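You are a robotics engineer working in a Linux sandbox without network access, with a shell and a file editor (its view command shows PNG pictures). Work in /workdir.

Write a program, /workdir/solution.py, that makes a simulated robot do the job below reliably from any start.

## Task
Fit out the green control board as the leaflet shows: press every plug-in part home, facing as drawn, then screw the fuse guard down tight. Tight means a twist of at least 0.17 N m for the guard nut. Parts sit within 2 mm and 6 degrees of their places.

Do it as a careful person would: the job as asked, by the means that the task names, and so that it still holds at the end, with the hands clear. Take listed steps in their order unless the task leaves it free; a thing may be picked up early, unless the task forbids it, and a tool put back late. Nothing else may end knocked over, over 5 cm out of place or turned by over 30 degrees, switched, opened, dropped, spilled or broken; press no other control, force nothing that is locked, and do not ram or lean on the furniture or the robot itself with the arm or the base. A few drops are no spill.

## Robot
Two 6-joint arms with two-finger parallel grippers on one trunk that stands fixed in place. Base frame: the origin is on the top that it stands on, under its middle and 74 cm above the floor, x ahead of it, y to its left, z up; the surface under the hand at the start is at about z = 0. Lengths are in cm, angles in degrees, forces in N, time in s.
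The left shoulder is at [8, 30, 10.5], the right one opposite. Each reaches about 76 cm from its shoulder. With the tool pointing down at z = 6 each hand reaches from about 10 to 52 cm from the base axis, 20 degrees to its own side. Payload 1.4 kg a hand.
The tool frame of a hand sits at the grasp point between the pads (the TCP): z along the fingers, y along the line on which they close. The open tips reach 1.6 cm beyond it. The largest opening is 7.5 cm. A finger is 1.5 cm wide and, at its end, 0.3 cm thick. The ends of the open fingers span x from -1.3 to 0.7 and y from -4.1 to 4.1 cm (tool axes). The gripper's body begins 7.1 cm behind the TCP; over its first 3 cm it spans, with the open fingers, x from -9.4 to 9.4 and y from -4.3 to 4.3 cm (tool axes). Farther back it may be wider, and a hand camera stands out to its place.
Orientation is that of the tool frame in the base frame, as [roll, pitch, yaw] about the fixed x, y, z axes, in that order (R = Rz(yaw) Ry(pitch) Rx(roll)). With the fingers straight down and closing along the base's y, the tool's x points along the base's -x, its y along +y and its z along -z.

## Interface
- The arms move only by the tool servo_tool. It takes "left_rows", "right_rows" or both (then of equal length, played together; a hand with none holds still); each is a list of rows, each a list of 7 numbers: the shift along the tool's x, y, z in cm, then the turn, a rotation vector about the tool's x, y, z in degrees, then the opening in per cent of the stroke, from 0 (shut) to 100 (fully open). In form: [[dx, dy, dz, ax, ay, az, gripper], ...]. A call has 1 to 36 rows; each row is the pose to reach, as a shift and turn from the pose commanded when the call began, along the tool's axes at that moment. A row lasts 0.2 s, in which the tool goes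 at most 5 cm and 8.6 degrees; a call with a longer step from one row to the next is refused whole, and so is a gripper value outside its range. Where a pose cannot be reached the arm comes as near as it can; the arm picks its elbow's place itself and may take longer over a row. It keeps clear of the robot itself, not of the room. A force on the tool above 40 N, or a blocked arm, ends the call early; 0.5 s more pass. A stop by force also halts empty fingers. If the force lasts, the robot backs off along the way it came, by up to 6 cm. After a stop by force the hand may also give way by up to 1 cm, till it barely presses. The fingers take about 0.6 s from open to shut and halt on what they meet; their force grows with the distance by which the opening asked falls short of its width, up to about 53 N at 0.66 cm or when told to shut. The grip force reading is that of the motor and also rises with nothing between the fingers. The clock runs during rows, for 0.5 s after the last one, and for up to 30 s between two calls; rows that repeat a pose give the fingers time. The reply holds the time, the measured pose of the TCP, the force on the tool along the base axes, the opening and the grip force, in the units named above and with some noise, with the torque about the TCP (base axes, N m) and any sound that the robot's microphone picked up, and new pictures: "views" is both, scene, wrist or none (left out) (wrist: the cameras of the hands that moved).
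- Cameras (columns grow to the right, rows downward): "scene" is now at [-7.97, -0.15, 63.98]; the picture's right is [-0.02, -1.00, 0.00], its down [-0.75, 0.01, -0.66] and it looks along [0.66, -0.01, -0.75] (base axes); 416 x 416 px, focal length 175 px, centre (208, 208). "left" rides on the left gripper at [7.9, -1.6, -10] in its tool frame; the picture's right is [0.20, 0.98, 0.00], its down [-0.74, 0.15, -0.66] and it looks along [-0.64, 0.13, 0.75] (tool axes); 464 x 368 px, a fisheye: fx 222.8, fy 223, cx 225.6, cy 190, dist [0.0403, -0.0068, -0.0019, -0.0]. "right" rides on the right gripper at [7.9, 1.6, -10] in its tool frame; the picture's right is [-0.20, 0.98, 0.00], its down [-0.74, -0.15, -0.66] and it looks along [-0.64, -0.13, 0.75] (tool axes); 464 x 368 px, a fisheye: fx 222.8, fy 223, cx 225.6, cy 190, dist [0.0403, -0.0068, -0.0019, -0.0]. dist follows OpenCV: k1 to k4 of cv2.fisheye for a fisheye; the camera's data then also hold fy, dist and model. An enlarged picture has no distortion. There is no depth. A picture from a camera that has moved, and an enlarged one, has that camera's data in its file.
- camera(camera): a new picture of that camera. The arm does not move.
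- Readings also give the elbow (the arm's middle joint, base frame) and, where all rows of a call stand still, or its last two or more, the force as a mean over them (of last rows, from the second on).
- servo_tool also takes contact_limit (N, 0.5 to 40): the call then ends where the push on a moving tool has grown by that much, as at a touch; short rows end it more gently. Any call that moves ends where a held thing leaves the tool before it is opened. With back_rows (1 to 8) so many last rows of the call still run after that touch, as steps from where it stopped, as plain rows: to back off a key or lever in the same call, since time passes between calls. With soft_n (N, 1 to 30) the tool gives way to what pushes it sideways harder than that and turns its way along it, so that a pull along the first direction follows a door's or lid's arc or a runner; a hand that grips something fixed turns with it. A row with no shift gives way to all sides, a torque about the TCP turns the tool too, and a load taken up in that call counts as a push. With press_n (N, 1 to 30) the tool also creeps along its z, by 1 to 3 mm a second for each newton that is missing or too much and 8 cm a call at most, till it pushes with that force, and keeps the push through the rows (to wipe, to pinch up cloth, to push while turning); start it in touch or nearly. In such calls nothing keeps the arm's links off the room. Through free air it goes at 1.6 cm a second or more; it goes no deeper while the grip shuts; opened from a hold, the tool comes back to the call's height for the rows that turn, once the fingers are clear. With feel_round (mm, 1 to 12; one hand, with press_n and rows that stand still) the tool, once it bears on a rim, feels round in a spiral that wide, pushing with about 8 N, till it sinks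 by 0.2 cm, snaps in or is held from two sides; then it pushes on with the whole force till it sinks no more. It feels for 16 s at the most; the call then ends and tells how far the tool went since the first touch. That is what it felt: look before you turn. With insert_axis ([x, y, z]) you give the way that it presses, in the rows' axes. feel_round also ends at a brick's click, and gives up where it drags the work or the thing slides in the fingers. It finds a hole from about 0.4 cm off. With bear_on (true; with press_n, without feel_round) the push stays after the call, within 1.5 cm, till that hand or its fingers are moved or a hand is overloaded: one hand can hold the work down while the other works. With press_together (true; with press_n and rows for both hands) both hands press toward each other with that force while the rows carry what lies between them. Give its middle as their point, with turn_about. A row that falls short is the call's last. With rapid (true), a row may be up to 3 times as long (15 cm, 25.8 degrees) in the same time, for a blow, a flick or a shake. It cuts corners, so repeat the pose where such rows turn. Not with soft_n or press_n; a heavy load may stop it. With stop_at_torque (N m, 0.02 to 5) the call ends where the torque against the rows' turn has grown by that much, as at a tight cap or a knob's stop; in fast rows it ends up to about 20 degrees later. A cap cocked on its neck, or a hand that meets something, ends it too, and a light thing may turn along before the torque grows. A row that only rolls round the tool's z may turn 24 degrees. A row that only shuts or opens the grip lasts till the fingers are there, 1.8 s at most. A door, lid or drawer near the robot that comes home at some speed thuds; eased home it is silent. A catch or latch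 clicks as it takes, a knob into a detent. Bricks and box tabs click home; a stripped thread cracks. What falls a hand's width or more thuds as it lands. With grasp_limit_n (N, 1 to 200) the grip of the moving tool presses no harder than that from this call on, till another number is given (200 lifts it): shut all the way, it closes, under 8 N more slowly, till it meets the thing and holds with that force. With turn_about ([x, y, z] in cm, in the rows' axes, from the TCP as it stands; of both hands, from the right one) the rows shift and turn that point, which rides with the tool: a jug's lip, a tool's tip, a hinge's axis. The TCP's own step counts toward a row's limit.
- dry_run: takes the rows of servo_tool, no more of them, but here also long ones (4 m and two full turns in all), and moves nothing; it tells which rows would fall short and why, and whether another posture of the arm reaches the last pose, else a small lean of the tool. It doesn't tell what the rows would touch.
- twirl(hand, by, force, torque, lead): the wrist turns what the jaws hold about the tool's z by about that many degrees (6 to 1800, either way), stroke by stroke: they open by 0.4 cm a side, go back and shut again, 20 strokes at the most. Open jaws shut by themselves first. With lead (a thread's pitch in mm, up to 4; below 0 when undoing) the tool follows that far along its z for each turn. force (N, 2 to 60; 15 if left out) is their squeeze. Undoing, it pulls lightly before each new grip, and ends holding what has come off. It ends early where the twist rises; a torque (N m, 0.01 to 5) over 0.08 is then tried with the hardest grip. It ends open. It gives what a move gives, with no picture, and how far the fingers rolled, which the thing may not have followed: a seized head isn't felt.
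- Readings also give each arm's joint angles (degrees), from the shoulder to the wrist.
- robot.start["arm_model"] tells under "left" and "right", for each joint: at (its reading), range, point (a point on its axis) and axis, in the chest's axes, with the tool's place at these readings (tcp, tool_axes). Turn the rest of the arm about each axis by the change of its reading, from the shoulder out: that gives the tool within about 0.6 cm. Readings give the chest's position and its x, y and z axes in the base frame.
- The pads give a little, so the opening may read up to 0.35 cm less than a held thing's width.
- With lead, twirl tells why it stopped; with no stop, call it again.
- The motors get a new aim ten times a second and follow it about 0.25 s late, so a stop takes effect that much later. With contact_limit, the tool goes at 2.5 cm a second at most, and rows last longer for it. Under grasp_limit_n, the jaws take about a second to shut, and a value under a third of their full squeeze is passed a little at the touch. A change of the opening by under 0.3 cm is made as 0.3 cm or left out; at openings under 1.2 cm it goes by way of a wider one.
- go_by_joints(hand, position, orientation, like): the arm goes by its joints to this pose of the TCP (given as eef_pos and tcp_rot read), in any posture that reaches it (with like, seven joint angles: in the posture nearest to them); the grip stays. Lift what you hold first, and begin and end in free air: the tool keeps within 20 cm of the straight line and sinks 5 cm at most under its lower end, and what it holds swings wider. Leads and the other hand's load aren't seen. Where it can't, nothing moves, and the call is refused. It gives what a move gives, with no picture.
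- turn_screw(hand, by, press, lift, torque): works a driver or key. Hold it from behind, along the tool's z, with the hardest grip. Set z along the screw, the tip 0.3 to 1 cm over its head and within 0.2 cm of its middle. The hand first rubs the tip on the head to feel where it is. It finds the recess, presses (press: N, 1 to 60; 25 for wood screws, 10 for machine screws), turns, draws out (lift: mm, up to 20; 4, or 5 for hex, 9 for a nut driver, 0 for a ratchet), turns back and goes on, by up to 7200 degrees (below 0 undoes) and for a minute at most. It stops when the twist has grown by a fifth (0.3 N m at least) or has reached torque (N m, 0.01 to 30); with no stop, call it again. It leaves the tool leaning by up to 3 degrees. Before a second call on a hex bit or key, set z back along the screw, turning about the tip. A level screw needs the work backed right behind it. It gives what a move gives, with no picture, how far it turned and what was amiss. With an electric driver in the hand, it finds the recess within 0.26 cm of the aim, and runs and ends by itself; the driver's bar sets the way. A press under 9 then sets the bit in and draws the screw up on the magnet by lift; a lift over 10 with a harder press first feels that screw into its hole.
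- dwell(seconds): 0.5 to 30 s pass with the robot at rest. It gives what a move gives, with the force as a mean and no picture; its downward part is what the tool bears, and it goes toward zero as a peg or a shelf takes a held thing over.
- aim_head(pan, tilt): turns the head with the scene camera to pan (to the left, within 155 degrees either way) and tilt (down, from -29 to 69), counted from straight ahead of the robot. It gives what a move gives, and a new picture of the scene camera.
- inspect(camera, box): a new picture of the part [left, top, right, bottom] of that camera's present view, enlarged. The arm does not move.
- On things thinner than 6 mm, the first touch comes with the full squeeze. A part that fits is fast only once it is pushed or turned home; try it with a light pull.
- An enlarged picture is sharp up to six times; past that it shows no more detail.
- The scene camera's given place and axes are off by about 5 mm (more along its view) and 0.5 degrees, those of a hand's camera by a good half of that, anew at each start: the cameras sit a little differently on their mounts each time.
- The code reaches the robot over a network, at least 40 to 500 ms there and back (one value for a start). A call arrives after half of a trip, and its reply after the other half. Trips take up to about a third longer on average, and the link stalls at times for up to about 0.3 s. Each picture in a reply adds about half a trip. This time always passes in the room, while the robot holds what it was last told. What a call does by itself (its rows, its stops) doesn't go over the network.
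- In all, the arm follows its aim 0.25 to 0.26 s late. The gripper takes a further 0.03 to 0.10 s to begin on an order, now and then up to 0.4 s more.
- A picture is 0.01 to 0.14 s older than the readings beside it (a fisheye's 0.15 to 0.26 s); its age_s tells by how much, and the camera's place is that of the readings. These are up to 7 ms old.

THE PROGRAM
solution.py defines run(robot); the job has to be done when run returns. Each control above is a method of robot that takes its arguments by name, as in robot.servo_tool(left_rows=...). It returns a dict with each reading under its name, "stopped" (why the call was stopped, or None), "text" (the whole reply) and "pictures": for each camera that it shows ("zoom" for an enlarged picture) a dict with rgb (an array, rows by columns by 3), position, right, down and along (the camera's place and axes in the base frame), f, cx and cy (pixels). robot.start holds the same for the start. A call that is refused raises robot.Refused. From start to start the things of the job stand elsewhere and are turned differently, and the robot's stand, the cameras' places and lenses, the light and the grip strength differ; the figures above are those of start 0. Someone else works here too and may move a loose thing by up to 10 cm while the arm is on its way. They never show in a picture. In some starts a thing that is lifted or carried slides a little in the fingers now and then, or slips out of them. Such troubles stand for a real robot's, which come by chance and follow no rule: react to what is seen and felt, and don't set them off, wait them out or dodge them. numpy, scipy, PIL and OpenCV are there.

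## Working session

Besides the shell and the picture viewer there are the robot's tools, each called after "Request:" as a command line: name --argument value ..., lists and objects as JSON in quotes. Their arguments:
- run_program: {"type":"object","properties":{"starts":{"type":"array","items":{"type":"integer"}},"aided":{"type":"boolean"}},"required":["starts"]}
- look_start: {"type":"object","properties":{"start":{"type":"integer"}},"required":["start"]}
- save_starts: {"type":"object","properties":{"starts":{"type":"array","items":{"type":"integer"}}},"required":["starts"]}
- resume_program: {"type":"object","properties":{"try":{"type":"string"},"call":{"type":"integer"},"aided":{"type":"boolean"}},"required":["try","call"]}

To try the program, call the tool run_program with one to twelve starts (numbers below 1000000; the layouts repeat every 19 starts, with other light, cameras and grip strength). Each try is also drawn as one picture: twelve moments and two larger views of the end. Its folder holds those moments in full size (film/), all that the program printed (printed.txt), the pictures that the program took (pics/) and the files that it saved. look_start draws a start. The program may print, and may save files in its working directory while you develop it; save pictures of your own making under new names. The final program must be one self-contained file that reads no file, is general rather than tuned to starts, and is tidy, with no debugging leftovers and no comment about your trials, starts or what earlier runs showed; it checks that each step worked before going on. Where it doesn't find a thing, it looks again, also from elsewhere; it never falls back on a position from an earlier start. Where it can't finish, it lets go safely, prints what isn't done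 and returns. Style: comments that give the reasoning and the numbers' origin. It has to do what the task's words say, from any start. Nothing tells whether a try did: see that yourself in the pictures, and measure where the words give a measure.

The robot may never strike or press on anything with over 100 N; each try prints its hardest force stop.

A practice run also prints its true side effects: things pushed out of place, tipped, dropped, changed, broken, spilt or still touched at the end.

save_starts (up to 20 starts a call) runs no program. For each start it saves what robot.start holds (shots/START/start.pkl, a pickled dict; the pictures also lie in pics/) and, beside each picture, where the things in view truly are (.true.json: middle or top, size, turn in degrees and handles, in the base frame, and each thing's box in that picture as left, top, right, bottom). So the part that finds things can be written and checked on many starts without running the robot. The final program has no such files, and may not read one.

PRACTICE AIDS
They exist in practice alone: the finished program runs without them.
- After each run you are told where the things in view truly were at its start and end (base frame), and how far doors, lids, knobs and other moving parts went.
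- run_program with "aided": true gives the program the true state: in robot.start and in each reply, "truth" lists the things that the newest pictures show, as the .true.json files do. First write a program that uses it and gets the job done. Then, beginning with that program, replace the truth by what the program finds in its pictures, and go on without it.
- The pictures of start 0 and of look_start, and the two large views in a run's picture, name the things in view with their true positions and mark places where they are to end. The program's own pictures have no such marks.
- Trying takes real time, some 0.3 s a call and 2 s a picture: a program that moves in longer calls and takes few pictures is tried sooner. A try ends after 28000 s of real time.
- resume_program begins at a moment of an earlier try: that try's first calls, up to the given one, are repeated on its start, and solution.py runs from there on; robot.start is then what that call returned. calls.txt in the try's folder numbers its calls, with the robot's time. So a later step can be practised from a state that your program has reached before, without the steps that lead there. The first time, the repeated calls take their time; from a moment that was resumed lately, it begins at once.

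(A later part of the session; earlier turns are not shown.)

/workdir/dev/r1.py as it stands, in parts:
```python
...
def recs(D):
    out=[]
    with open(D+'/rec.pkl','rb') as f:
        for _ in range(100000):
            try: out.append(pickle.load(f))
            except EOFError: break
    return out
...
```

Request:
resume_program --try "018_start24" --call 229 --aided true

```text
start 24: the program ran to its end; ended at 575 s after 69 calls; force stops 0; side effects: cb nut1 is still touched; picture: runs/020_start24/film.png
truly, at the start (base frame, cm): white standoff middle [22.6, -32.4, 1.7], turned -104.0 degrees; fuse guard middle [34.2, -38.2, 2.3], turned -94.0 degrees; yellow fuse middle [48.3, -12.3, 0.5], turned -82.0 degrees; green fuse middle [31.7, 20.7, 1.8], turned 160.0 degrees; orange fuse middle [42.2, 14.6, 1.6], turned -128.0 degrees; blue fuse middle [17.7, 11.2, 0.5], turned -82.0 degrees; driver module middle [16.9, -2.2, 1.4], turned -146.0 degrees; driver module middle [31.2, 7.4, 1.3], turned -3.0 degrees; driver module middle [34.6, -12.0, 2.4], turned 6.0 degrees; cube relay middle [43.3, -1.9, 1.7], turned 54.0 degrees; cube relay middle [48.3, 4.5, 1.7], turned -177.0 degrees; processor module middle [21.8, -8.5, 1.8], turned 21.0 degrees; radio module middle [52.6, 27.8, 1.1], turned 50.0 degrees; arming plug middle [17.3, 18.4, 0.7], turned -20.0 degrees; guard nut middle [44.0, -42.0, 0.8], turned -164.0 degrees; guard nut middle [26.8, -25.4, 0.8], turned 17.0 degrees
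truly, at the end (base frame, cm): white standoff middle [36.7, 0.2, 3.1], turned -36.0 degrees; fuse guard middle [36.7, -8.6, 5.0], turned 90.0 degrees; yellow fuse middle [48.3, -12.3, 0.5], turned -82.0 degrees; green fuse middle [31.7, 20.7, 1.8], turned 160.0 degrees; orange fuse middle [42.2, 14.6, 1.6], turned -128.0 degrees; blue fuse middle [17.7, 11.2, 0.5], turned -82.0 degrees; driver module middle [16.9, -2.2, 1.4], turned -146.0 degrees; driver module middle [31.2, 7.4, 1.3], turned -3.0 degrees; cube relay middle [43.3, -1.9, 1.7], turned 54.0 degrees; cube relay middle [48.3, 4.5, 1.7], turned -177.0 degrees; processor module middle [21.8, -8.5, 1.8], turned 21.0 degrees; radio module middle [52.6, 27.8, 1.1], turned 50.0 degrees; arming plug middle [17.3, 18.4, 0.7], turned -20.0 degrees; guard nut middle [36.7, 0.3, 5.9], turned -7.0 degrees; module board middle [37.2, 18.5, 1.1], turned -91.0 degrees; control board leaflet middle [63.0, -7.0, 13.3], turned -94.0 degrees
1496, in roll
    arm.play([*arm.rows_to(aims[0], 1.5), *aims[1:], aims[-1]], rapid=True)
    ~~~~~~~~^^^^^^^^^^^^^^^^^^^^^^^^^^^^^^^^^^^^^^^^^^^^^^^^^^^^^^^^^^^^^^^
  File "solution.py", line 1318, in play
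    self.check(reply)
    ~~~~~~~~~~^^^^^^^
  File "solution.py", line 1306, in check
    raise Trouble(f"the {self.name} arm stopped: {amiss}")
<run_path>.Trouble: the right arm stopped: stopped in row 20 (right hand): the held thing left the tool; the commanded pose is now the measured one
```

```bash
cd /workdir; W=230 ./L 020_start24 | grep -v '#' | head -90; cat runs/020_start24/*.txt | grep -i -E "nut|thread|turn" | head -0; ls runs/020_start24
```

```text
 399 c1 found aim right [ 0.03  0.16  0.04 -0.1   0.01  0.03] [0.6 1.  1.8]
 399 c1 range 200.00 432.00 419.00
 399 c2 start TRUTH {'centre': [36.7, 0.2, 6.5], 'yaw': -5.0, 'tilt': 0, 'foot_top_z': [5.8, 7.3]}
 399 c2 start lag [ 0.03  0.16  0.04 -0.1   0.01  0.03] F [0.6 1.  1.8] M [-0.07  0.03  0.06] w 2.18 50.30 off [-0.07  0.05 -0.03] 0.4
 407 c5 run right 0.0 aside 0.24 short 0.04 ang 0.38
 409 c6 run right 0.0 aside 0.17 short 0.15 ang 0.79
 412 c7 run right 0.0 aside 0.07 short 0.11 ang 0.06
 414 c8 shut lag [ 0.29  1.18  0.74 -1.21  0.94  0.31] F [ 1.6 -0.2  5.1] M [ 0.    0.05 -0.02] w 2.21 11.10 off [-0.04 -0.04  0.22] 0.5
 418 c9 fwd lag [ 0.39 -2.2   0.78 -0.93  0.26  1.49] F [2.5 2.4 0.9] M [-0.01 -0.04  0.02] w 2.21 11.80 off [-0.08  0.07  0.25] -0.7
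 418 c10 stroke TRUTH {'centre': [36.7, 0.3, 6.5], 'yaw': 125.0, 'tilt': 0, 'foot_top_z': [5.7, 7.2]}
 418 c10 turned 230.00 of 232.00
 427 c13 run right 0.0 aside 0.28 short -0.25 ang 0.51
 429 c14 run right 0.0 aside 0.21 short -0.24 ang 0.25
 432 c15 run right 0.0 aside 0.10 short 0.04 ang 0.27
 434 c16 shut lag [ 0.39  1.52 -0.03 -0.52  0.82  0.47] F [ 0.  -0.1  4.1] M [-0.07  0.04  0.02] w 2.24 10.30 off [-0.02 -0.01  0.21] 0.4
 439 c17 fwd lag [ 0.37 -2.18  0.86 -1.1   0.43  1.68] F [1.1 1.4 0. ] M [-0.03 -0.07  0.06] w 2.24 10.80 off [-0.13  0.03  0.22] -0.9
 439 c18 stroke TRUTH {'centre': [36.7, 0.3, 6.4], 'yaw': -106.0, 'tilt': 0, 'foot_top_z': [5.7, 7.2]}
 439 c18 turned 231.00 of 232.00
 448 c21 run right 0.0 aside 0.10 short 0.21 ang 0.41
 450 c22 shut lag [ 0.34  1.13  0.61 -1.27  0.9   0.5 ] F [-0.5 -1.8  3.4] M [0.01 0.02 0.05] w 2.24 10.00 off [-0.07 -0.01  0.19] 0.2
 455 c23 fwd lag [ 0.36 -2.03  0.58 -0.78  0.51  1.57] F [1.3 1.6 0.5] M [-0.02 -0.06  0.06] w 2.24 9.80 off [-0.14  0.07  0.25] -0.8
 455 c24 stroke TRUTH {'centre': [36.7, 0.3, 6.4], 'yaw': 26.0, 'tilt': 0, 'foot_top_z': [5.6, 7.1]}
 455 c24 turned 228.00 of 232.00
 464 c27 run right 0.0 aside 0.13 short -0.13 ang 0.33
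 466 c28 shut lag [ 0.39  1.51  0.35 -0.89  0.83  0.6 ] F [ 0.  -0.7  3.6] M [-0.02  0.   -0.02] w 2.21 9.10 off [-0.   -0.03  0.13] 0.3
 470 c29 fwd lag [ 0.39 -2.24  1.03 -1.17  0.35  1.49] F [2.4 1.1 0.8] M [-0.06 -0.05  0.04] w 2.24 9.90 off [-0.1   0.08  0.18] -0.7
 470 c30 stroke TRUTH {'centre': [36.7, 0.3, 6.3], 'yaw': 157.0, 'tilt': 0, 'foot_top_z': [5.5, 7.0]}
 470 c30 turned 229.00 of 232.00
 479 c33 run right 0.0 aside 0.25 short 0.08 ang 0.52
 482 c34 run right 0.0 aside 0.10 short -0.08 ang 0.50
 484 c35 shut lag [ 0.43  1.2   0.48 -0.9   0.72  0.57] F [0.8 0.  3.3] M [-0.08  0.06  0.02] w 2.24 10.30 off [-0.02 -0.03  0.27] 0.4
 488 c36 fwd lag [ 0.35 -2.4   0.98 -1.09  0.4   1.66] F [1.6 0.1 1.1] M [ 0.02 -0.08  0.07] w 2.24 10.30 off [-0.08  0.06  0.31] -0.9
 488 c37 stroke TRUTH {'centre': [36.7, 0.3, 6.2], 'yaw': -74.0, 'tilt': 0, 'foot_top_z': [5.5, 7.0]}
 488 c37 turned 231.00 of 232.00
 497 c40 run right 0.0 aside 0.07 short 0.10 ang 0.24
 500 c41 shut lag [ 0.34  1.55 -0.2  -0.35  0.72  0.29] F [-0.2 -1.5  1.2] M [0.03 0.   0.05] w 2.24 10.20 off [-0.15 -0.    0.32] 0.5
 504 c42 fwd lag [ 0.34 -2.1   0.58 -0.83  0.59  1.36] F [3.1 2.2 0.6] M [-0.03 -0.02  0.08] w 2.24 10.00 off [-0.16  0.05  0.31] -0.7
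 504 c43 stroke TRUTH {'centre': [36.7, 0.3, 6.2], 'yaw': 58.0, 'tilt': 0, 'foot_top_z': [5.4, 6.9]}
 504 c43 turned 228.00 of 232.00
 513 c46 run right 0.0 aside 0.02 short 0.00 ang 0.55
 515 c47 shut lag [ 0.28  1.23  0.83 -1.31  0.93  0.32] F [1.  0.  4.6] M [-0.05  0.1   0.02] w 2.21 10.10 off [-0.1  -0.05  0.08] 0.3
 520 c48 fwd lag [ 0.36 -2.13  0.96 -1.16  0.47  1.57] F [0.6 1.4 0.3] M [ 0.   -0.06  0.04] w 2.24 10.50 off [-0.13  0.06  0.14] -0.8
 520 c49 stroke TRUTH {'centre': [36.7, 0.3, 6.1], 'yaw': -171.0, 'tilt': 0, 'foot_top_z': [5.3, 6.8]}
 520 c49 turned 229.00 of 232.00
 529 c52 run right 0.0 aside 0.15 short -0.06 ang 0.63
 531 c53 run right 0.0 aside 0.21 short 0.04 ang 0.30
 533 c54 run right 0.0 aside 0.07 short 0.12 ang 0.47
 535 c55 shut lag [ 0.37  1.1   0.58 -1.    0.91  0.54] F [ 0.5 -0.3  4. ] M [-0.03  0.07  0.05] w 2.24 10.80 off [-0.02 -0.03  0.28] 0.3
 540 c56 fwd lag [ 0.35 -1.9   0.22 -0.42  0.45  1.55] F [0.2 1.3 1. ] M [-0.02 -0.04  0.02] w 2.24 10.60 off [-0.11  0.05  0.33] -0.8
 540 c57 stroke TRUTH {'centre': [36.7, 0.3, 6.0], 'yaw': -41.0, 'tilt': 0, 'foot_top_z': [5.3, 6.8]}
 540 c57 turned 230.00 of 232.00
 549 c60 run right 0.0 aside 0.05 short 0.11 ang 0.36
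 552 c61 shut lag [ 0.42  1.34  0.41 -0.82  0.76  0.68] F [0.5 0.6 5.6] M [-0.06  0.08  0.02] w 2.24 10.00 off [-0.03 -0.03  0.26] 0.2
 556 c62 fwd lag [ 0.41 -1.99  0.39 -0.59  0.4   1.71] F [0.7 0.9 0.3] M [-0.01 -0.02  0.03] w 2.24 10.40 off [-0.14  0.06  0.31] -0.9
 556 c63 stroke TRUTH {'centre': [36.7, 0.3, 6.0], 'yaw': 90.0, 'tilt': 0, 'foot_top_z': [5.2, 6.7]}
 556 c63 turned 229.00 of 232.00
 565 c66 run right 0.0 aside 0.09 short -0.18 ang 0.55
 568 c67 shut lag [ 0.35  1.23  0.81 -1.14  0.82  0.4 ] F [0.9 0.1 4.4] M [-0.07  0.07  0.01] w 2.24 10.20 off [-0.05 -0.04  0.18] 0.4
 574 c68 STOPPED stopped in row 20 (right hand): the held thing left the tool; the commanded pose is now the measured one .8]
right joints allow a turn about the tool's z of: [0.0, -240.0]
chest position: [-0.0, 0.01, 10.49]
chest axes: [[1.0, 0.0, 0.0], [0.0, 1.0, 0.0], [0.0, 0.0, 1.0]]
head pan, tilt: [-0.1, 58.0]
stopped in row 20 (right hand): the held thing left the tool; the commanded pose is now the measured one
 574 c68 KEY stopped in row 20 (right hand) the held thing left the tool; the commanded pose is now the measured one
 575 c69 found aim right [-0.04  0.   -0.03  0.06 -0.1   0.04] [0.3 0.8 0.5]
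 575 c69 Traceback (most recent call last):
  File "solution.py", line 2518, in run
    try: _run(robot)
         ~~~~^^^^^^^
  File "solution.py", line 2446, in run
    W.take(W.first,8); tell('shut'); W.roll(W.last); tell('fwd')
                                     ~~~~~~^^^^^^^^
  File "solution.py", line 1496, in roll
    arm.play([*arm.rows_to(aims[0], 1.5), *aims[1:], aims[-1]], rapid=True)
    ~~~~~~~~^^^^^^^^^^^^^^^^^^^^^^^^^^^^^^^^^^^^^^^^^^^^^^^^^^^^^^^^^^^^^^^
  File "solution.py", line 1318, in play
    self.check(reply)
    ~~~~~~~~~~^^^^^^^
  File "solution.py", line 1306, in check
    raise Trouble(f"the {self.name} arm stopped: {amiss}")
<run_path>.Trouble: the right arm stopped: stopped in row 20 (right hand): the held thing left the tool; the commanded pose is now the measured one
 575 c69 END real 214.73 cpu 1.60
calls.txt
d
film
film.png
log.txt
pics
printed.txt
rec.pkl
solution.py
```

```bash
cd /workdir && tail -3 runs/020_start24/calls.txt | cut -c1-600; ls runs/020_start24/film; cat runs/020_start24/printed.txt | head -5; cd dev; python - <<'E'
from r1 import *
R=recs('/workdir/runs/020_start24')
for k,d in R[-3:]: print(k,d['aim'],d['aim']-d['read'])
E
```

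```text
296 567.8 s servo_tool
297 574.0 s servo_tool
298 575.0 s go_by_joints
00_396s.png
01_418s.png
02_418s.png
03_441s.png
04_466s.png
05_466s.png
06_495s.png
07_495s.png
08_522s.png
09_552s.png
10_552s.png
11_575s.png
1496, in roll
    arm.play([*arm.rows_to(aims[0], 1.5), *aims[1:], aims[-1]], rapid=True)
    ~~~~~~~~^^^^^^^^^^^^^^^^^^^^^^^^^^^^^^^^^^^^^^^^^^^^^^^^^^^^^^^^^^^^^^^
  File "solution.py", line 1318, in play
    self.check(reply)
run [  53.001   31.337   64.31    80.173    1.488 -109.468] [ 0.408  1.25   0.799 -1.441  0.887  0.86 ]
play [  53.001   31.337   64.31    80.173    1.488 -109.468] [ 0.35   1.227  0.81  -1.142  0.823  0.401]
play [ 42.008  26.776  65.845  79.647   0.41  111.694] [-0.387 -1.531  0.468  0.767 -2.527  0.53 ]
```

View /workdir/runs/020_start24/film.png

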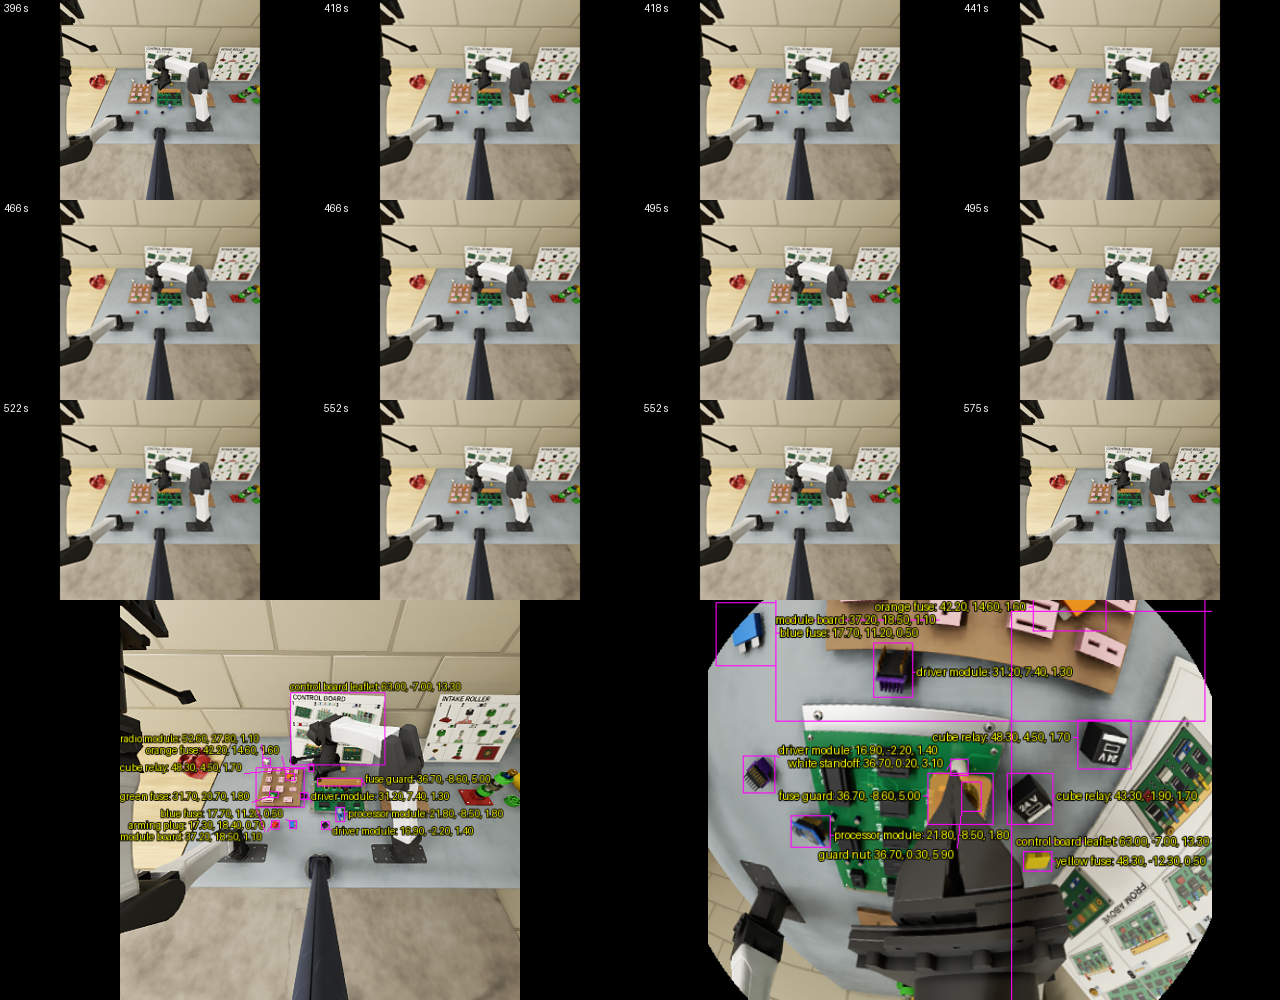

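```bash
cd /workdir && W=170 ./L 018_start24 | awk '/STEP nut/{f=1} f' | grep -v -E 'facings|rest |go (left|right)|#[0-9]+ (rack|tray|neigh|head)' | head -90
```

```text
 322 c186 STEP nut 0
 329 c192   #62 examine nut sup 0.79 merit 5.07
 329 c192   #64 follow nut sup 0.79 merit 5.04
 329 c192 chain 2.46 right w 2.2 dip 1.0 z [ 0.  0. -1.]
 329 c192 plan nut left 3.0 2.1 right 0.6 1.8
 333 c194 again 0.01 -5.27 0.17 -1.06
 333 c194   #65 follow nut sup 0.17 merit -1.06
 333 c194 TROUBLE the nut isn't where it should be
 333 c194 STEP nut 1
 338 c206 rack 0.81 [38.18 18.66 -0.73]
 338 c206 tray 0.85 [ 31.14 -38.44  -0.5 ]
 338 c206   #68 survey
 338 c206 survey board [31.9 -8.6  3. ] guard [36.9 -8.6  5. ] standoff [ 36.9 -17.3   3.1] standoff [37.   0.1  3.1] rack [37.6 18.4  1. ] tray [ 30.8 -38.1   1.2] proce
 364 c210   #69 examine nut sup 0.69 merit 2.24
 364 c210   #71 follow nut sup 0.69 merit 2.25
 364 c210 chain 2.46 right w 2.2 dip 1.0 z [ 0.  0. -1.]
 364 c210 plan nut left 2.1 2.1 right 0.6 1.8
 368 c212   #72 follow nut sup 0.72 merit 5.21
 368 c212 take [0.01 0.07 0.45] [0.46 2.5 ]
 371 c213 run right 0.0 aside 0.26 short -0.13 ang 0.77
 373 c214 run right 0.0 aside 0.14 short -0.09 ang 0.19
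 373 c215   #73 follow nut sup 0.65 merit 5.15
 373 c215 take [-0.04 -0.08 -0.11] [0.14 0.88]
 376 c216 run right 1.9 aside 0.10 short 0.06 ang 0.71
 376 c216 arrived [ 0.    0.09 -0.06] 0.71 [0.2 0.2 1.1]
 378 c217 shut 2.18 2.25
 380 c219   #74 follow nut sup 0.61 merit 4.23
 380 c219 in hand [-0.14  0.04  0.04] [ 0.05 -0.57  0.68]
 380 c219 chain 2.01 right w 2.2 dip 1.0 z [-0.  0. -1.]
 380 c219 plan nut left inf 2.1 right 0.0 1.8
 386 c222 run right 0.0 aside 0.17 short -0.04 ang 0.31
 386 c223   #75 follow nut sup 0.72 merit 3.92
 386 c223 in hand [-0.02 -0.    0.03] [-0.1   0.25  0.19]
 386 c223   #76 seat sup 0.82
 386 c223 board off [-0.06  0.3   0.21] [-0.24  0.08  0.1 ]
 388 c224 run right 0.0 aside 0.18 short -0.00 ang 0.19
 391 c225 run right 0.0 aside 0.15 short 0.03 ang 0.11
 393 c226 run right 0.0 aside 0.06 short -0.21 ang 0.41
 396 c227 run right 0.8 aside 0.11 short 0.02 ang 0.23
 396 c227 tap [0.1  0.05 0.48] [-0.16 -0.05 -0.16] F [ 0.2 -1.5  6.9]
 396 c228   #77 seat sup 0.80
 396 c228 board off [0.01 0.32 0.22] [-0.26  0.02  0.01]
 396 c228   #78 nut0 sup 0.64
 396 c228 nut0 seen [0.04 0.05 0.5 ] [ 1.24  0.2  -0.15]
 398 c229 nut [ 0.12 -0.    0.47] [-0.14 -0.05 -0.13] F [ 0.7 -1.3  7.1]
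 481 c230 STOPPED the grip shut on nothing : 13.0
right_joint angles: [42.1, 35.7, 0.0, 69.6, 69.0, 91.3, 72.0]
right_elbow: [18.91, -18.29, 31.91]
chest position: [-0.0, 0.01, 10.49]
chest axes: [[1.0, 0.0, 0.0], [0.0, 1.0, 0.0], [0.0, 0.0, 1.0]]
head pan, tilt: [-0.1, 58.0]
fingers rolled: 350.0
strokes: 3
stopped: the grip shut on nothing
 481 c230 KEY fingers rolled 350.0
 481 c230 KEY strokes 3
 481 c230 TWIRL the grip shut on nothing ... t_finger_force: 13.0 | right_joint angles: [42.1, 35.7, 0.0, 69.6, 69.0, 91.3, 72.0] | right_elbow: [18.91, -18.29, 31.91] | 
 481 c230 twirled [-0.07  0.1  -0.94] [-1.32 -1.38 26.51] F [-2.1 -0.9  0.3]
 481 c230 q [42.07 35.69 55.85 82.69 -1.29 72.07] [-0.32  0.12 -0.25 -2.32 -0.94  0.8 ] 2.57
 481 c231   #79 seat sup 0.79
 481 c231 board off [-0.03  0.03  0.13] [-0.33 -0.09  0.03]
 481 c231   #80 twirled sup 0.35
 481 c231 twirled seen [ 0.04  0.03 -0.63] [-0.33  1.51 -0.23]
 519 c232 STOPPED the grip shut on nothing e: 23.2
right_joint angles: [57.2, 35.5, 0.0, 70.3, 68.5, 94.4, -78.3]
right_elbow: [15.42, -15.4, 31.99]
chest position: [-0.0, 0.01, 10.49]
chest axes: [[1.0, 0.0, 0.0], [0.0, 1.0, 0.0], [0.0, 0.0, 1.0]]
head pan, tilt: [-0.1, 58.0]
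fingers rolled: 10.0
strokes: 1
stopped: the grip shut on nothing
 519 c232 KEY fingers rolled 10.0
 519 c232 KEY strokes 1
 519 c232 TWIRL the grip shut on nothing ... ht_finger_force: 23.2 | right_joint angles: [57.2, 35.5, 0.0, 70.3, 68.5, 94.4, -78.3] | right_elbow: [15.42, -15.4, 31.99] |
 519 c232 twirled [-1.23  1.4  -0.54] [   5.63   -4.   -168.06] F [-0.1  0.3  0.1]
 519 c232 q [ 57.17  35.47  56.57  82.27  -4.48 -78.24] [-0.09  0.03  0.05  0.28 -0.28  0.09] 0.00
 519 c233   #81 seat sup 0.83
 519 c233 board off [-0.11  0.12  0.33] [-0.19  0.06 -0.1 ]
 519 c233   #82 twirled sup 0.54
 519 c233 twirled seen [0.04 0.08 0.42] [-2.39  1.06  0.2 ]
 522 c234 STOPPED the jaws are shut, and hold nothing ght_joint angles: [57.2, 35.5, 0.0, 70.3, 68.5, 94.4, -78.3]
right_elbow: [15.42, -15.4, 31.99]
chest position: [-0.0, 0.01, 10.49]
chest axes: [[1.0, 0.0, 0.0], [0.0, 1.0, 0.0], [0.0, 0.0, 1.0]]
head pan, tilt: [-0.1, 58.0]
fingers rolled: 0.0
strokes: 0
stopped: the jaws are shut, and hold nothing
 522 c234 KEY fingers rolled 0.0
```

```bash
cd /workdir && W=150 ./L 018_start24 | awk '/STEP nut/{n++} n>=3' | grep -E 'STEP|TROUBLE|chain|arrived|shut|in hand|take|STOPPED|follow' | head -60; echo; W=150 ./L 018_start21 | awk '/STEP arming/{f=1} f' | grep -E 'STEP|TROUBLE|chain|arrived|shut|in hand|take |STOPPED|follow' | head -70
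```

```text
 537 c246 STEP nut 2
 569 c264   #99 follow nut sup 0.51 merit 1.27
 569 c264 chain 3.52 right w 2.2 dip 1.3 z [ 0.  0. -1.]
 573 c266   #100 follow nut sup 0.53 merit 3.11
 573 c266 take [-0.02 -0.17  0.03] [0.17 1.16]
 575 c268   #101 follow nut sup 0.55 merit 2.38
 575 c268 take [-0.07  0.22 -0.1 ] [0.25 0.8 ]
 579 c269 arrived [-0.01  0.16  0.42] 0.58 [ 0.5 -0.2  1.7]
 579 c269 TROUBLE the fingers don't get round the nut
 589 c284 STEP nut 0
 613 c288   #106 follow nut sup 0.56 merit 2.53
 613 c288 chain 2.25 right w 2.2 dip 1.3 z [ 0.  0. -1.]
 620 c291   #107 follow nut sup 0.56 merit 3.46
 620 c291 take [-0.1  -0.09 -0.27] [0.3  2.14]
 622 c293   #108 follow nut sup 0.54 merit 1.86
 622 c293 take [0.08 0.15 0.19] [0.26 1.49]
 628 c295 arrived [-0.06  0.12  0.25] 0.49 [0.8 2.4 0. ]
 629 c296 shut 2.18 2.25
 631 c298   #109 follow nut sup 0.55 merit 2.07
 631 c298 in hand [ 0.12  0.04 -0.31] [-0.35  0.91  0.33]
 631 c298 chain 10.92 right w 2.2 dip 1.3 z [ 0. -0. -1.] left w 1.5 dip 1.3 z [ 0.3 -1.   0. ] right w 2.2 dip 1.3 z [ 0.  0. -1.]
 638 c301 STOPPED stopped in row 6 (right hand): the held thing left the tool; the commanded pose is now the measured one 49]
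 638 c301 TROUBLE the right arm stopped: stopped in row 6 (right hand): the held thing left the tool; the commanded pose is now the measured one
 638 c301 STEP nut 1
 669 c318   #114 follow nut sup 0.51 merit 1.41
 669 c318 chain 11.23 right w 2.2 dip 1.3 z [-0.1 -0.2 -1. ] left w 2.2 dip 1.6 z [-0.2  0.1  1. ] right w 2.2 dip 1.0 z [ 0.  0. -1.]
 676 c321   #115 follow nut sup 0.51 merit 2.72
 676 c321 take [-0.18 -0.2   0.39] [0.48 1.49]
 680 c324   #116 follow nut sup 0.50 merit 2.49
 680 c324 take [-0.01 -0.    0.26] [0.26 1.21]
 686 c326 arrived [0.06 0.11 0.14] 0.24 [-0.8 -0.1  0.9]
 687 c327 shut 2.18 2.25
 689 c329   #117 follow nut sup 0.45 merit 1.80
 689 c329 in hand [-0.15  0.08  0.04] [-0.46 -2.18  0.54]
 689 c329 chain 11.00 right w 2.2 dip 1.3 z [-0.1 -0.2 -1. ] left w 2.2 dip 1.3 z [ 0. -0.  1.] right w 2.2 dip 1.0 z [ 0.  0. -1.]
 693 c330 STOPPED stopped in row 7 (right hand): the held thing left the tool; the commanded pose is now the measured one 79]
 693 c330 TROUBLE the right arm stopped: stopped in row 7 (right hand): the held thing left the tool; the commanded pose is now the measured one
 693 c330 STEP nut 2
 723 c348   #122 follow nut sup 0.61 merit 2.77
 723 c348 chain 2.79 right w 2.2 dip 1.3 z [ 0.  0. -1.]
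 728 c350   #123 follow nut sup 0.53 merit 3.50
 728 c350 take [ 0.02 -0.14 -0.49] [0.51 1.98]
 735 c354   #124 follow nut sup 0.55 merit 2.10
 735 c354 take [0.11 0.16 0.18] [0.27 0.27]
 741 c356 arrived [-0.09  0.04  0.46] 0.23 [0.8 0.4 0. ]
 741 c356 TROUBLE the fingers don't get round the nut

  84 c75 STEP arming plug 0
 119 c80   #29 follow arming plug sup 0.76 merit 8.16
 119 c80 chain 8.32 left w 2.6 dip 1.3 z [ 0.  -0.9  0.5] right w 1.4 dip 1.6 z [ 0.  0. -1.]
 127 c83   #30 follow arming plug sup 0.69 merit 5.78
 127 c83 take [ 0.16 -0.33  0.67] [0.76 1.41]
 132 c86   #31 follow arming plug sup 0.66 merit 5.09
 132 c86 take [-0.06  0.1   0.02] [0.12 1.13]
 135 c87 TROUBLE the left arm stopped: left hand out of reach, approached as far as the arm can
 135 c87 STEP arming plug 1
 179 c111   #36 follow arming plug sup 0.79 merit 7.42
 179 c111 chain 13.41 right w 1.8 dip 0.7 z [-0.3 -1.   0. ] left w 2.6 dip 1.3 z [0.  0.9 0.5] right w 1.4 dip 1.6 z [ 0.  0. -1.]
 183 c113   #37 follow arming plug sup 0.70 merit 7.65
 183 c113 take [-0.07 -0.14  0.26] [0.31 0.78]
 185 c115   #38 follow arming plug sup 0.68 merit 7.52
 185 c115 take [ 0.03  0.02 -0.03] [0.05 0.64]
 189 c116 arrived [ 0.01 -0.06  0.05] 0.34 [-1.2 -0.7  1. ]
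 190 c117 shut 1.67 1.77
 192 c119   #39 follow arming plug sup 0.74 merit 5.52
 192 c119 in hand [-0.05 -0.02  0.02] [ 0.58 -0.36 -0.56]
 192 c119 chain 9.45 right w 1.8 dip 0.7 z [-0.3 -1.  -0. ] left w 2.6 dip 1.3 z [0.  0.9 0.5] right w 1.4 dip 1.6 z [ 0.  0. -1.]
 199 c123   #40 follow arming plug sup 0.65 merit 2.79
 199 c123 in hand [-0.03 -0.02  0.03] [ 0.32  2.62 -0.18]
 202 c125   #41 follow arming plug sup 0.71 merit 6.99
 202 c125 take [-0.41  0.1  -0.79] [0.89 6.4 ]
 207 c128   #42 follow arming plug sup 0.71 merit 7.06
 207 c128 take [-0.11 -0.01  0.13] [0.17 0.92]
 210 c129 arrived [0.04 0.14 0.04] 0.33 [-0.2  1.2  1.5]
 212 c130 shut 2.51 2.60
 215 c133   #43 follow arming plug sup 0.58 merit 6.60
 215 c133 in hand [-0.14 -0.02  0.17] [ 0.46 -2.45  0.47]
 215 c133 chain 5.82 left w 2.6 dip 1.3 z [0.  0.8 0.5] right w 1.4 dip 1.6 z [-0.3  0.  -1. ]
 223 c137   #44 follow arming plug sup 0.65 merit 7.43
 223 c137 in hand [ 0.04 -0.01 -0.07] [-0.03  4.47 -0.32]
 226 c140   #45 follow arming plug sup 0.56 merit 3.45
 226 c140 take [-0.01 -0.28  1.05] [1.09 2.3 ]
 228 c141 chain 5.35 left w 2.6 dip 1.3 z [-0.   0.9  0.5] right w 1.4 dip 1.6 z [ 0.  0. -1.]
 232 c144   #46 follow arming plug sup 0.64 merit 6.16
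 232 c144 in hand [-0.93  0.48  0.3 ] [-7.35  2.47 -4.45]
 232 c144 chain 5.77 left w 2.6 dip 1.3 z [-0.1  0.9  0.5] right w 1.4 dip 1.6 z [ 0.  0. -1.]
 234 c146   #47 follow arming plug sup 0.55 merit 6.52
 234 c146 in hand [ 0.02  0.01 -0.02] [ 1.59 -0.48  0.81]
 237 c148   #48 follow arming plug sup 0.62 merit 4.26
 237 c148 take [-0.02 -0.16  0.91] [0.93 6.35]
 239 c149 chain 5.15 left w 2.6 dip 1.3 z [-0.   0.9  0.5] right w 1.4 dip 1.6 z [ 0.  0. -1.]
 244 c152   #49 follow arming plug sup 0.49 merit 5.97
 244 c152 in hand [-0.73  0.13  0.01] [-0.65 -3.96  1.41]
 244 c152 chain 5.25 left w 2.6 dip 1.3 z [-0.   0.8  0.6] right w 1.4 dip 1.6 z [ 0.  0. -1.]
 246 c154   #50 follow arming plug sup 0.57 merit 6.84
 246 c154 in hand [ 0.03  0.   -0.04] [ 2.78 -0.82  2.14]
 249 c156   #51 follow arming plug sup 0.59 merit 3.31
 249 c156 take [-0.13 -0.07  0.35] [0.38 2.22]
 253 c159   #52 follow arming plug sup 0.56 merit 4.36
 253 c159 take [ 0.75 -0.31  0.07] [  0.81 176.16]
 256 c160 TROUBLE the arming plug doesn't come to lie well in a hand
 256 c160 STEP arming plug 2
 295 c183   #57 follow arming plug sup 0.76 merit 8.03
 295 c183 chain 5.36 left w 2.6 dip 1.0 z [ 0.  1. -0.] right w 1.4 dip 1.9 z [ 0.  0. -1.]
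 299 c185   #58 follow arming plug sup 0.72 merit 8.09
 299 c185 take [-0.11 -0.31 -0.34] [0.47 1.36]
 301 c187   #59 follow arming plug sup 0.72 merit 8.16
 301 c187 take [0.26 0.09 0.12] [0.3  0.44]
 305 c188 arrived [-0.05  0.08 -0.09] 0.18 [0.1 0.2 1.2]
 306 c189 shut 2.48 2.60
 308 c191   #60 follow arming plug sup 0.64 merit 7.19
 308 c191 in hand [ 0.03 -0.06 -0.08] [-0.23  0.26 -0.43]
 308 c191 chain 5.07 left w 2.6 dip 1.0 z [-0.  1. -0.] right w 1.4 dip 1.9 z [ 0.  0. -1.]
 311 c194   #61 follow arming plug sup 0.60 merit 6.98
 311 c194 in hand [ 0.04 -0.   -0.05] [-0.14  0.45  0.15]
 314 c196   #62 follow arming plug sup 0.62 merit 4.49
 314 c196 take [ 0.56 -0.05  0.51] [0.76 4.67]
```

```bash
cd /workdir/dev && cat show.py | head -40; python show.py 018_start21 41 42 44 45 47 48 51 52 x0.7
```

```text
"""python show.py RUN_DIR ids|pattern...  -> tmp/a.png"""
from eng import *
def shape_of(n): return fingers(round(n[1],2)) if isinstance(n,tuple) else LUMP if n=='lump' else {**PARTS,**FIXTURES}.get(n)
def load(f):
    d=pickle.load(open(f,'rb')); V=[]
    for v in d['views']:
        p=dict(v['p']); p['rgb']=cv2.imdecode(p['rgb'],1); V.append(View(p,v['camera'],v['grey'],list(STUFFS)[v['mat']]))
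    d['views']=V
    for k in('others','models'):
        if k in d: d[k]=[(shape_of(n),fr) for n,fr in d[k] if shape_of(n)]
    if 'name' in d: d['shape']=shape_of(d['name'])
    return d
def pics(f,raw=False):
    d=load(f); out=[]
    for i,v in enumerate(d['views']):
        if raw: im=draw(v,None,None)
        elif 'shape' in d: im=draw(v,d['shape'],d['frames'][i],d['others'])
        else:
            im=draw(v,None,None)
            for s,fr in d['models']:
                o=Outline(v,s,fr,[m for m in d['models'] if m[1] is not fr] if len(d['models'])<5 else (),4)
                for u in v.project(carry(fr,o.points)): cv2.circle(im,tuple(u.astype(int)),1,(255,0,255) if s is LUMP else (0,255,0),-1)
        cv2.putText(im,os.path.basename(f)[1:-4][:26],(3,18),0,.65,(255,255,0),2); out.append(im)
    return out
def rundir(r): return sorted(glob.glob(f'/workdir/runs/*{r}'))[-1]
if __name__=='__main__':
    A=sys.argv[2:]; raw='raw' in A; sc=[float(a[1:]) for a in A if a[0]=='x']; A=[a for a in A if a!='raw' and a[0]!='x']; F=[]
    for a in A:
        D=rundir(sys.argv[1])
        if '-' in a: F+=[f for i in range(int(a.split('-')[0]),int(a.split('-')[1])+1) for f in glob.glob(f'{D}/d/{i:04d}_*')]
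        else: F+=sorted(glob.glob(f'{D}/d/{int(a):04d}_*' if a.isdigit() else f'{D}/d/*_{a}*'))
    ims=[im for f in F if 'tiles' not in f for im in pics(f,raw)]
    s=sc[0] if sc else .8 if ims[0].shape[1]>1000 else .6 if len(ims)>6 else 1
    mont(ims,'/workdir/tmp/a.png',max(1,min(len(ims),int(1750/s/ims[0].shape[1]))),s)
```

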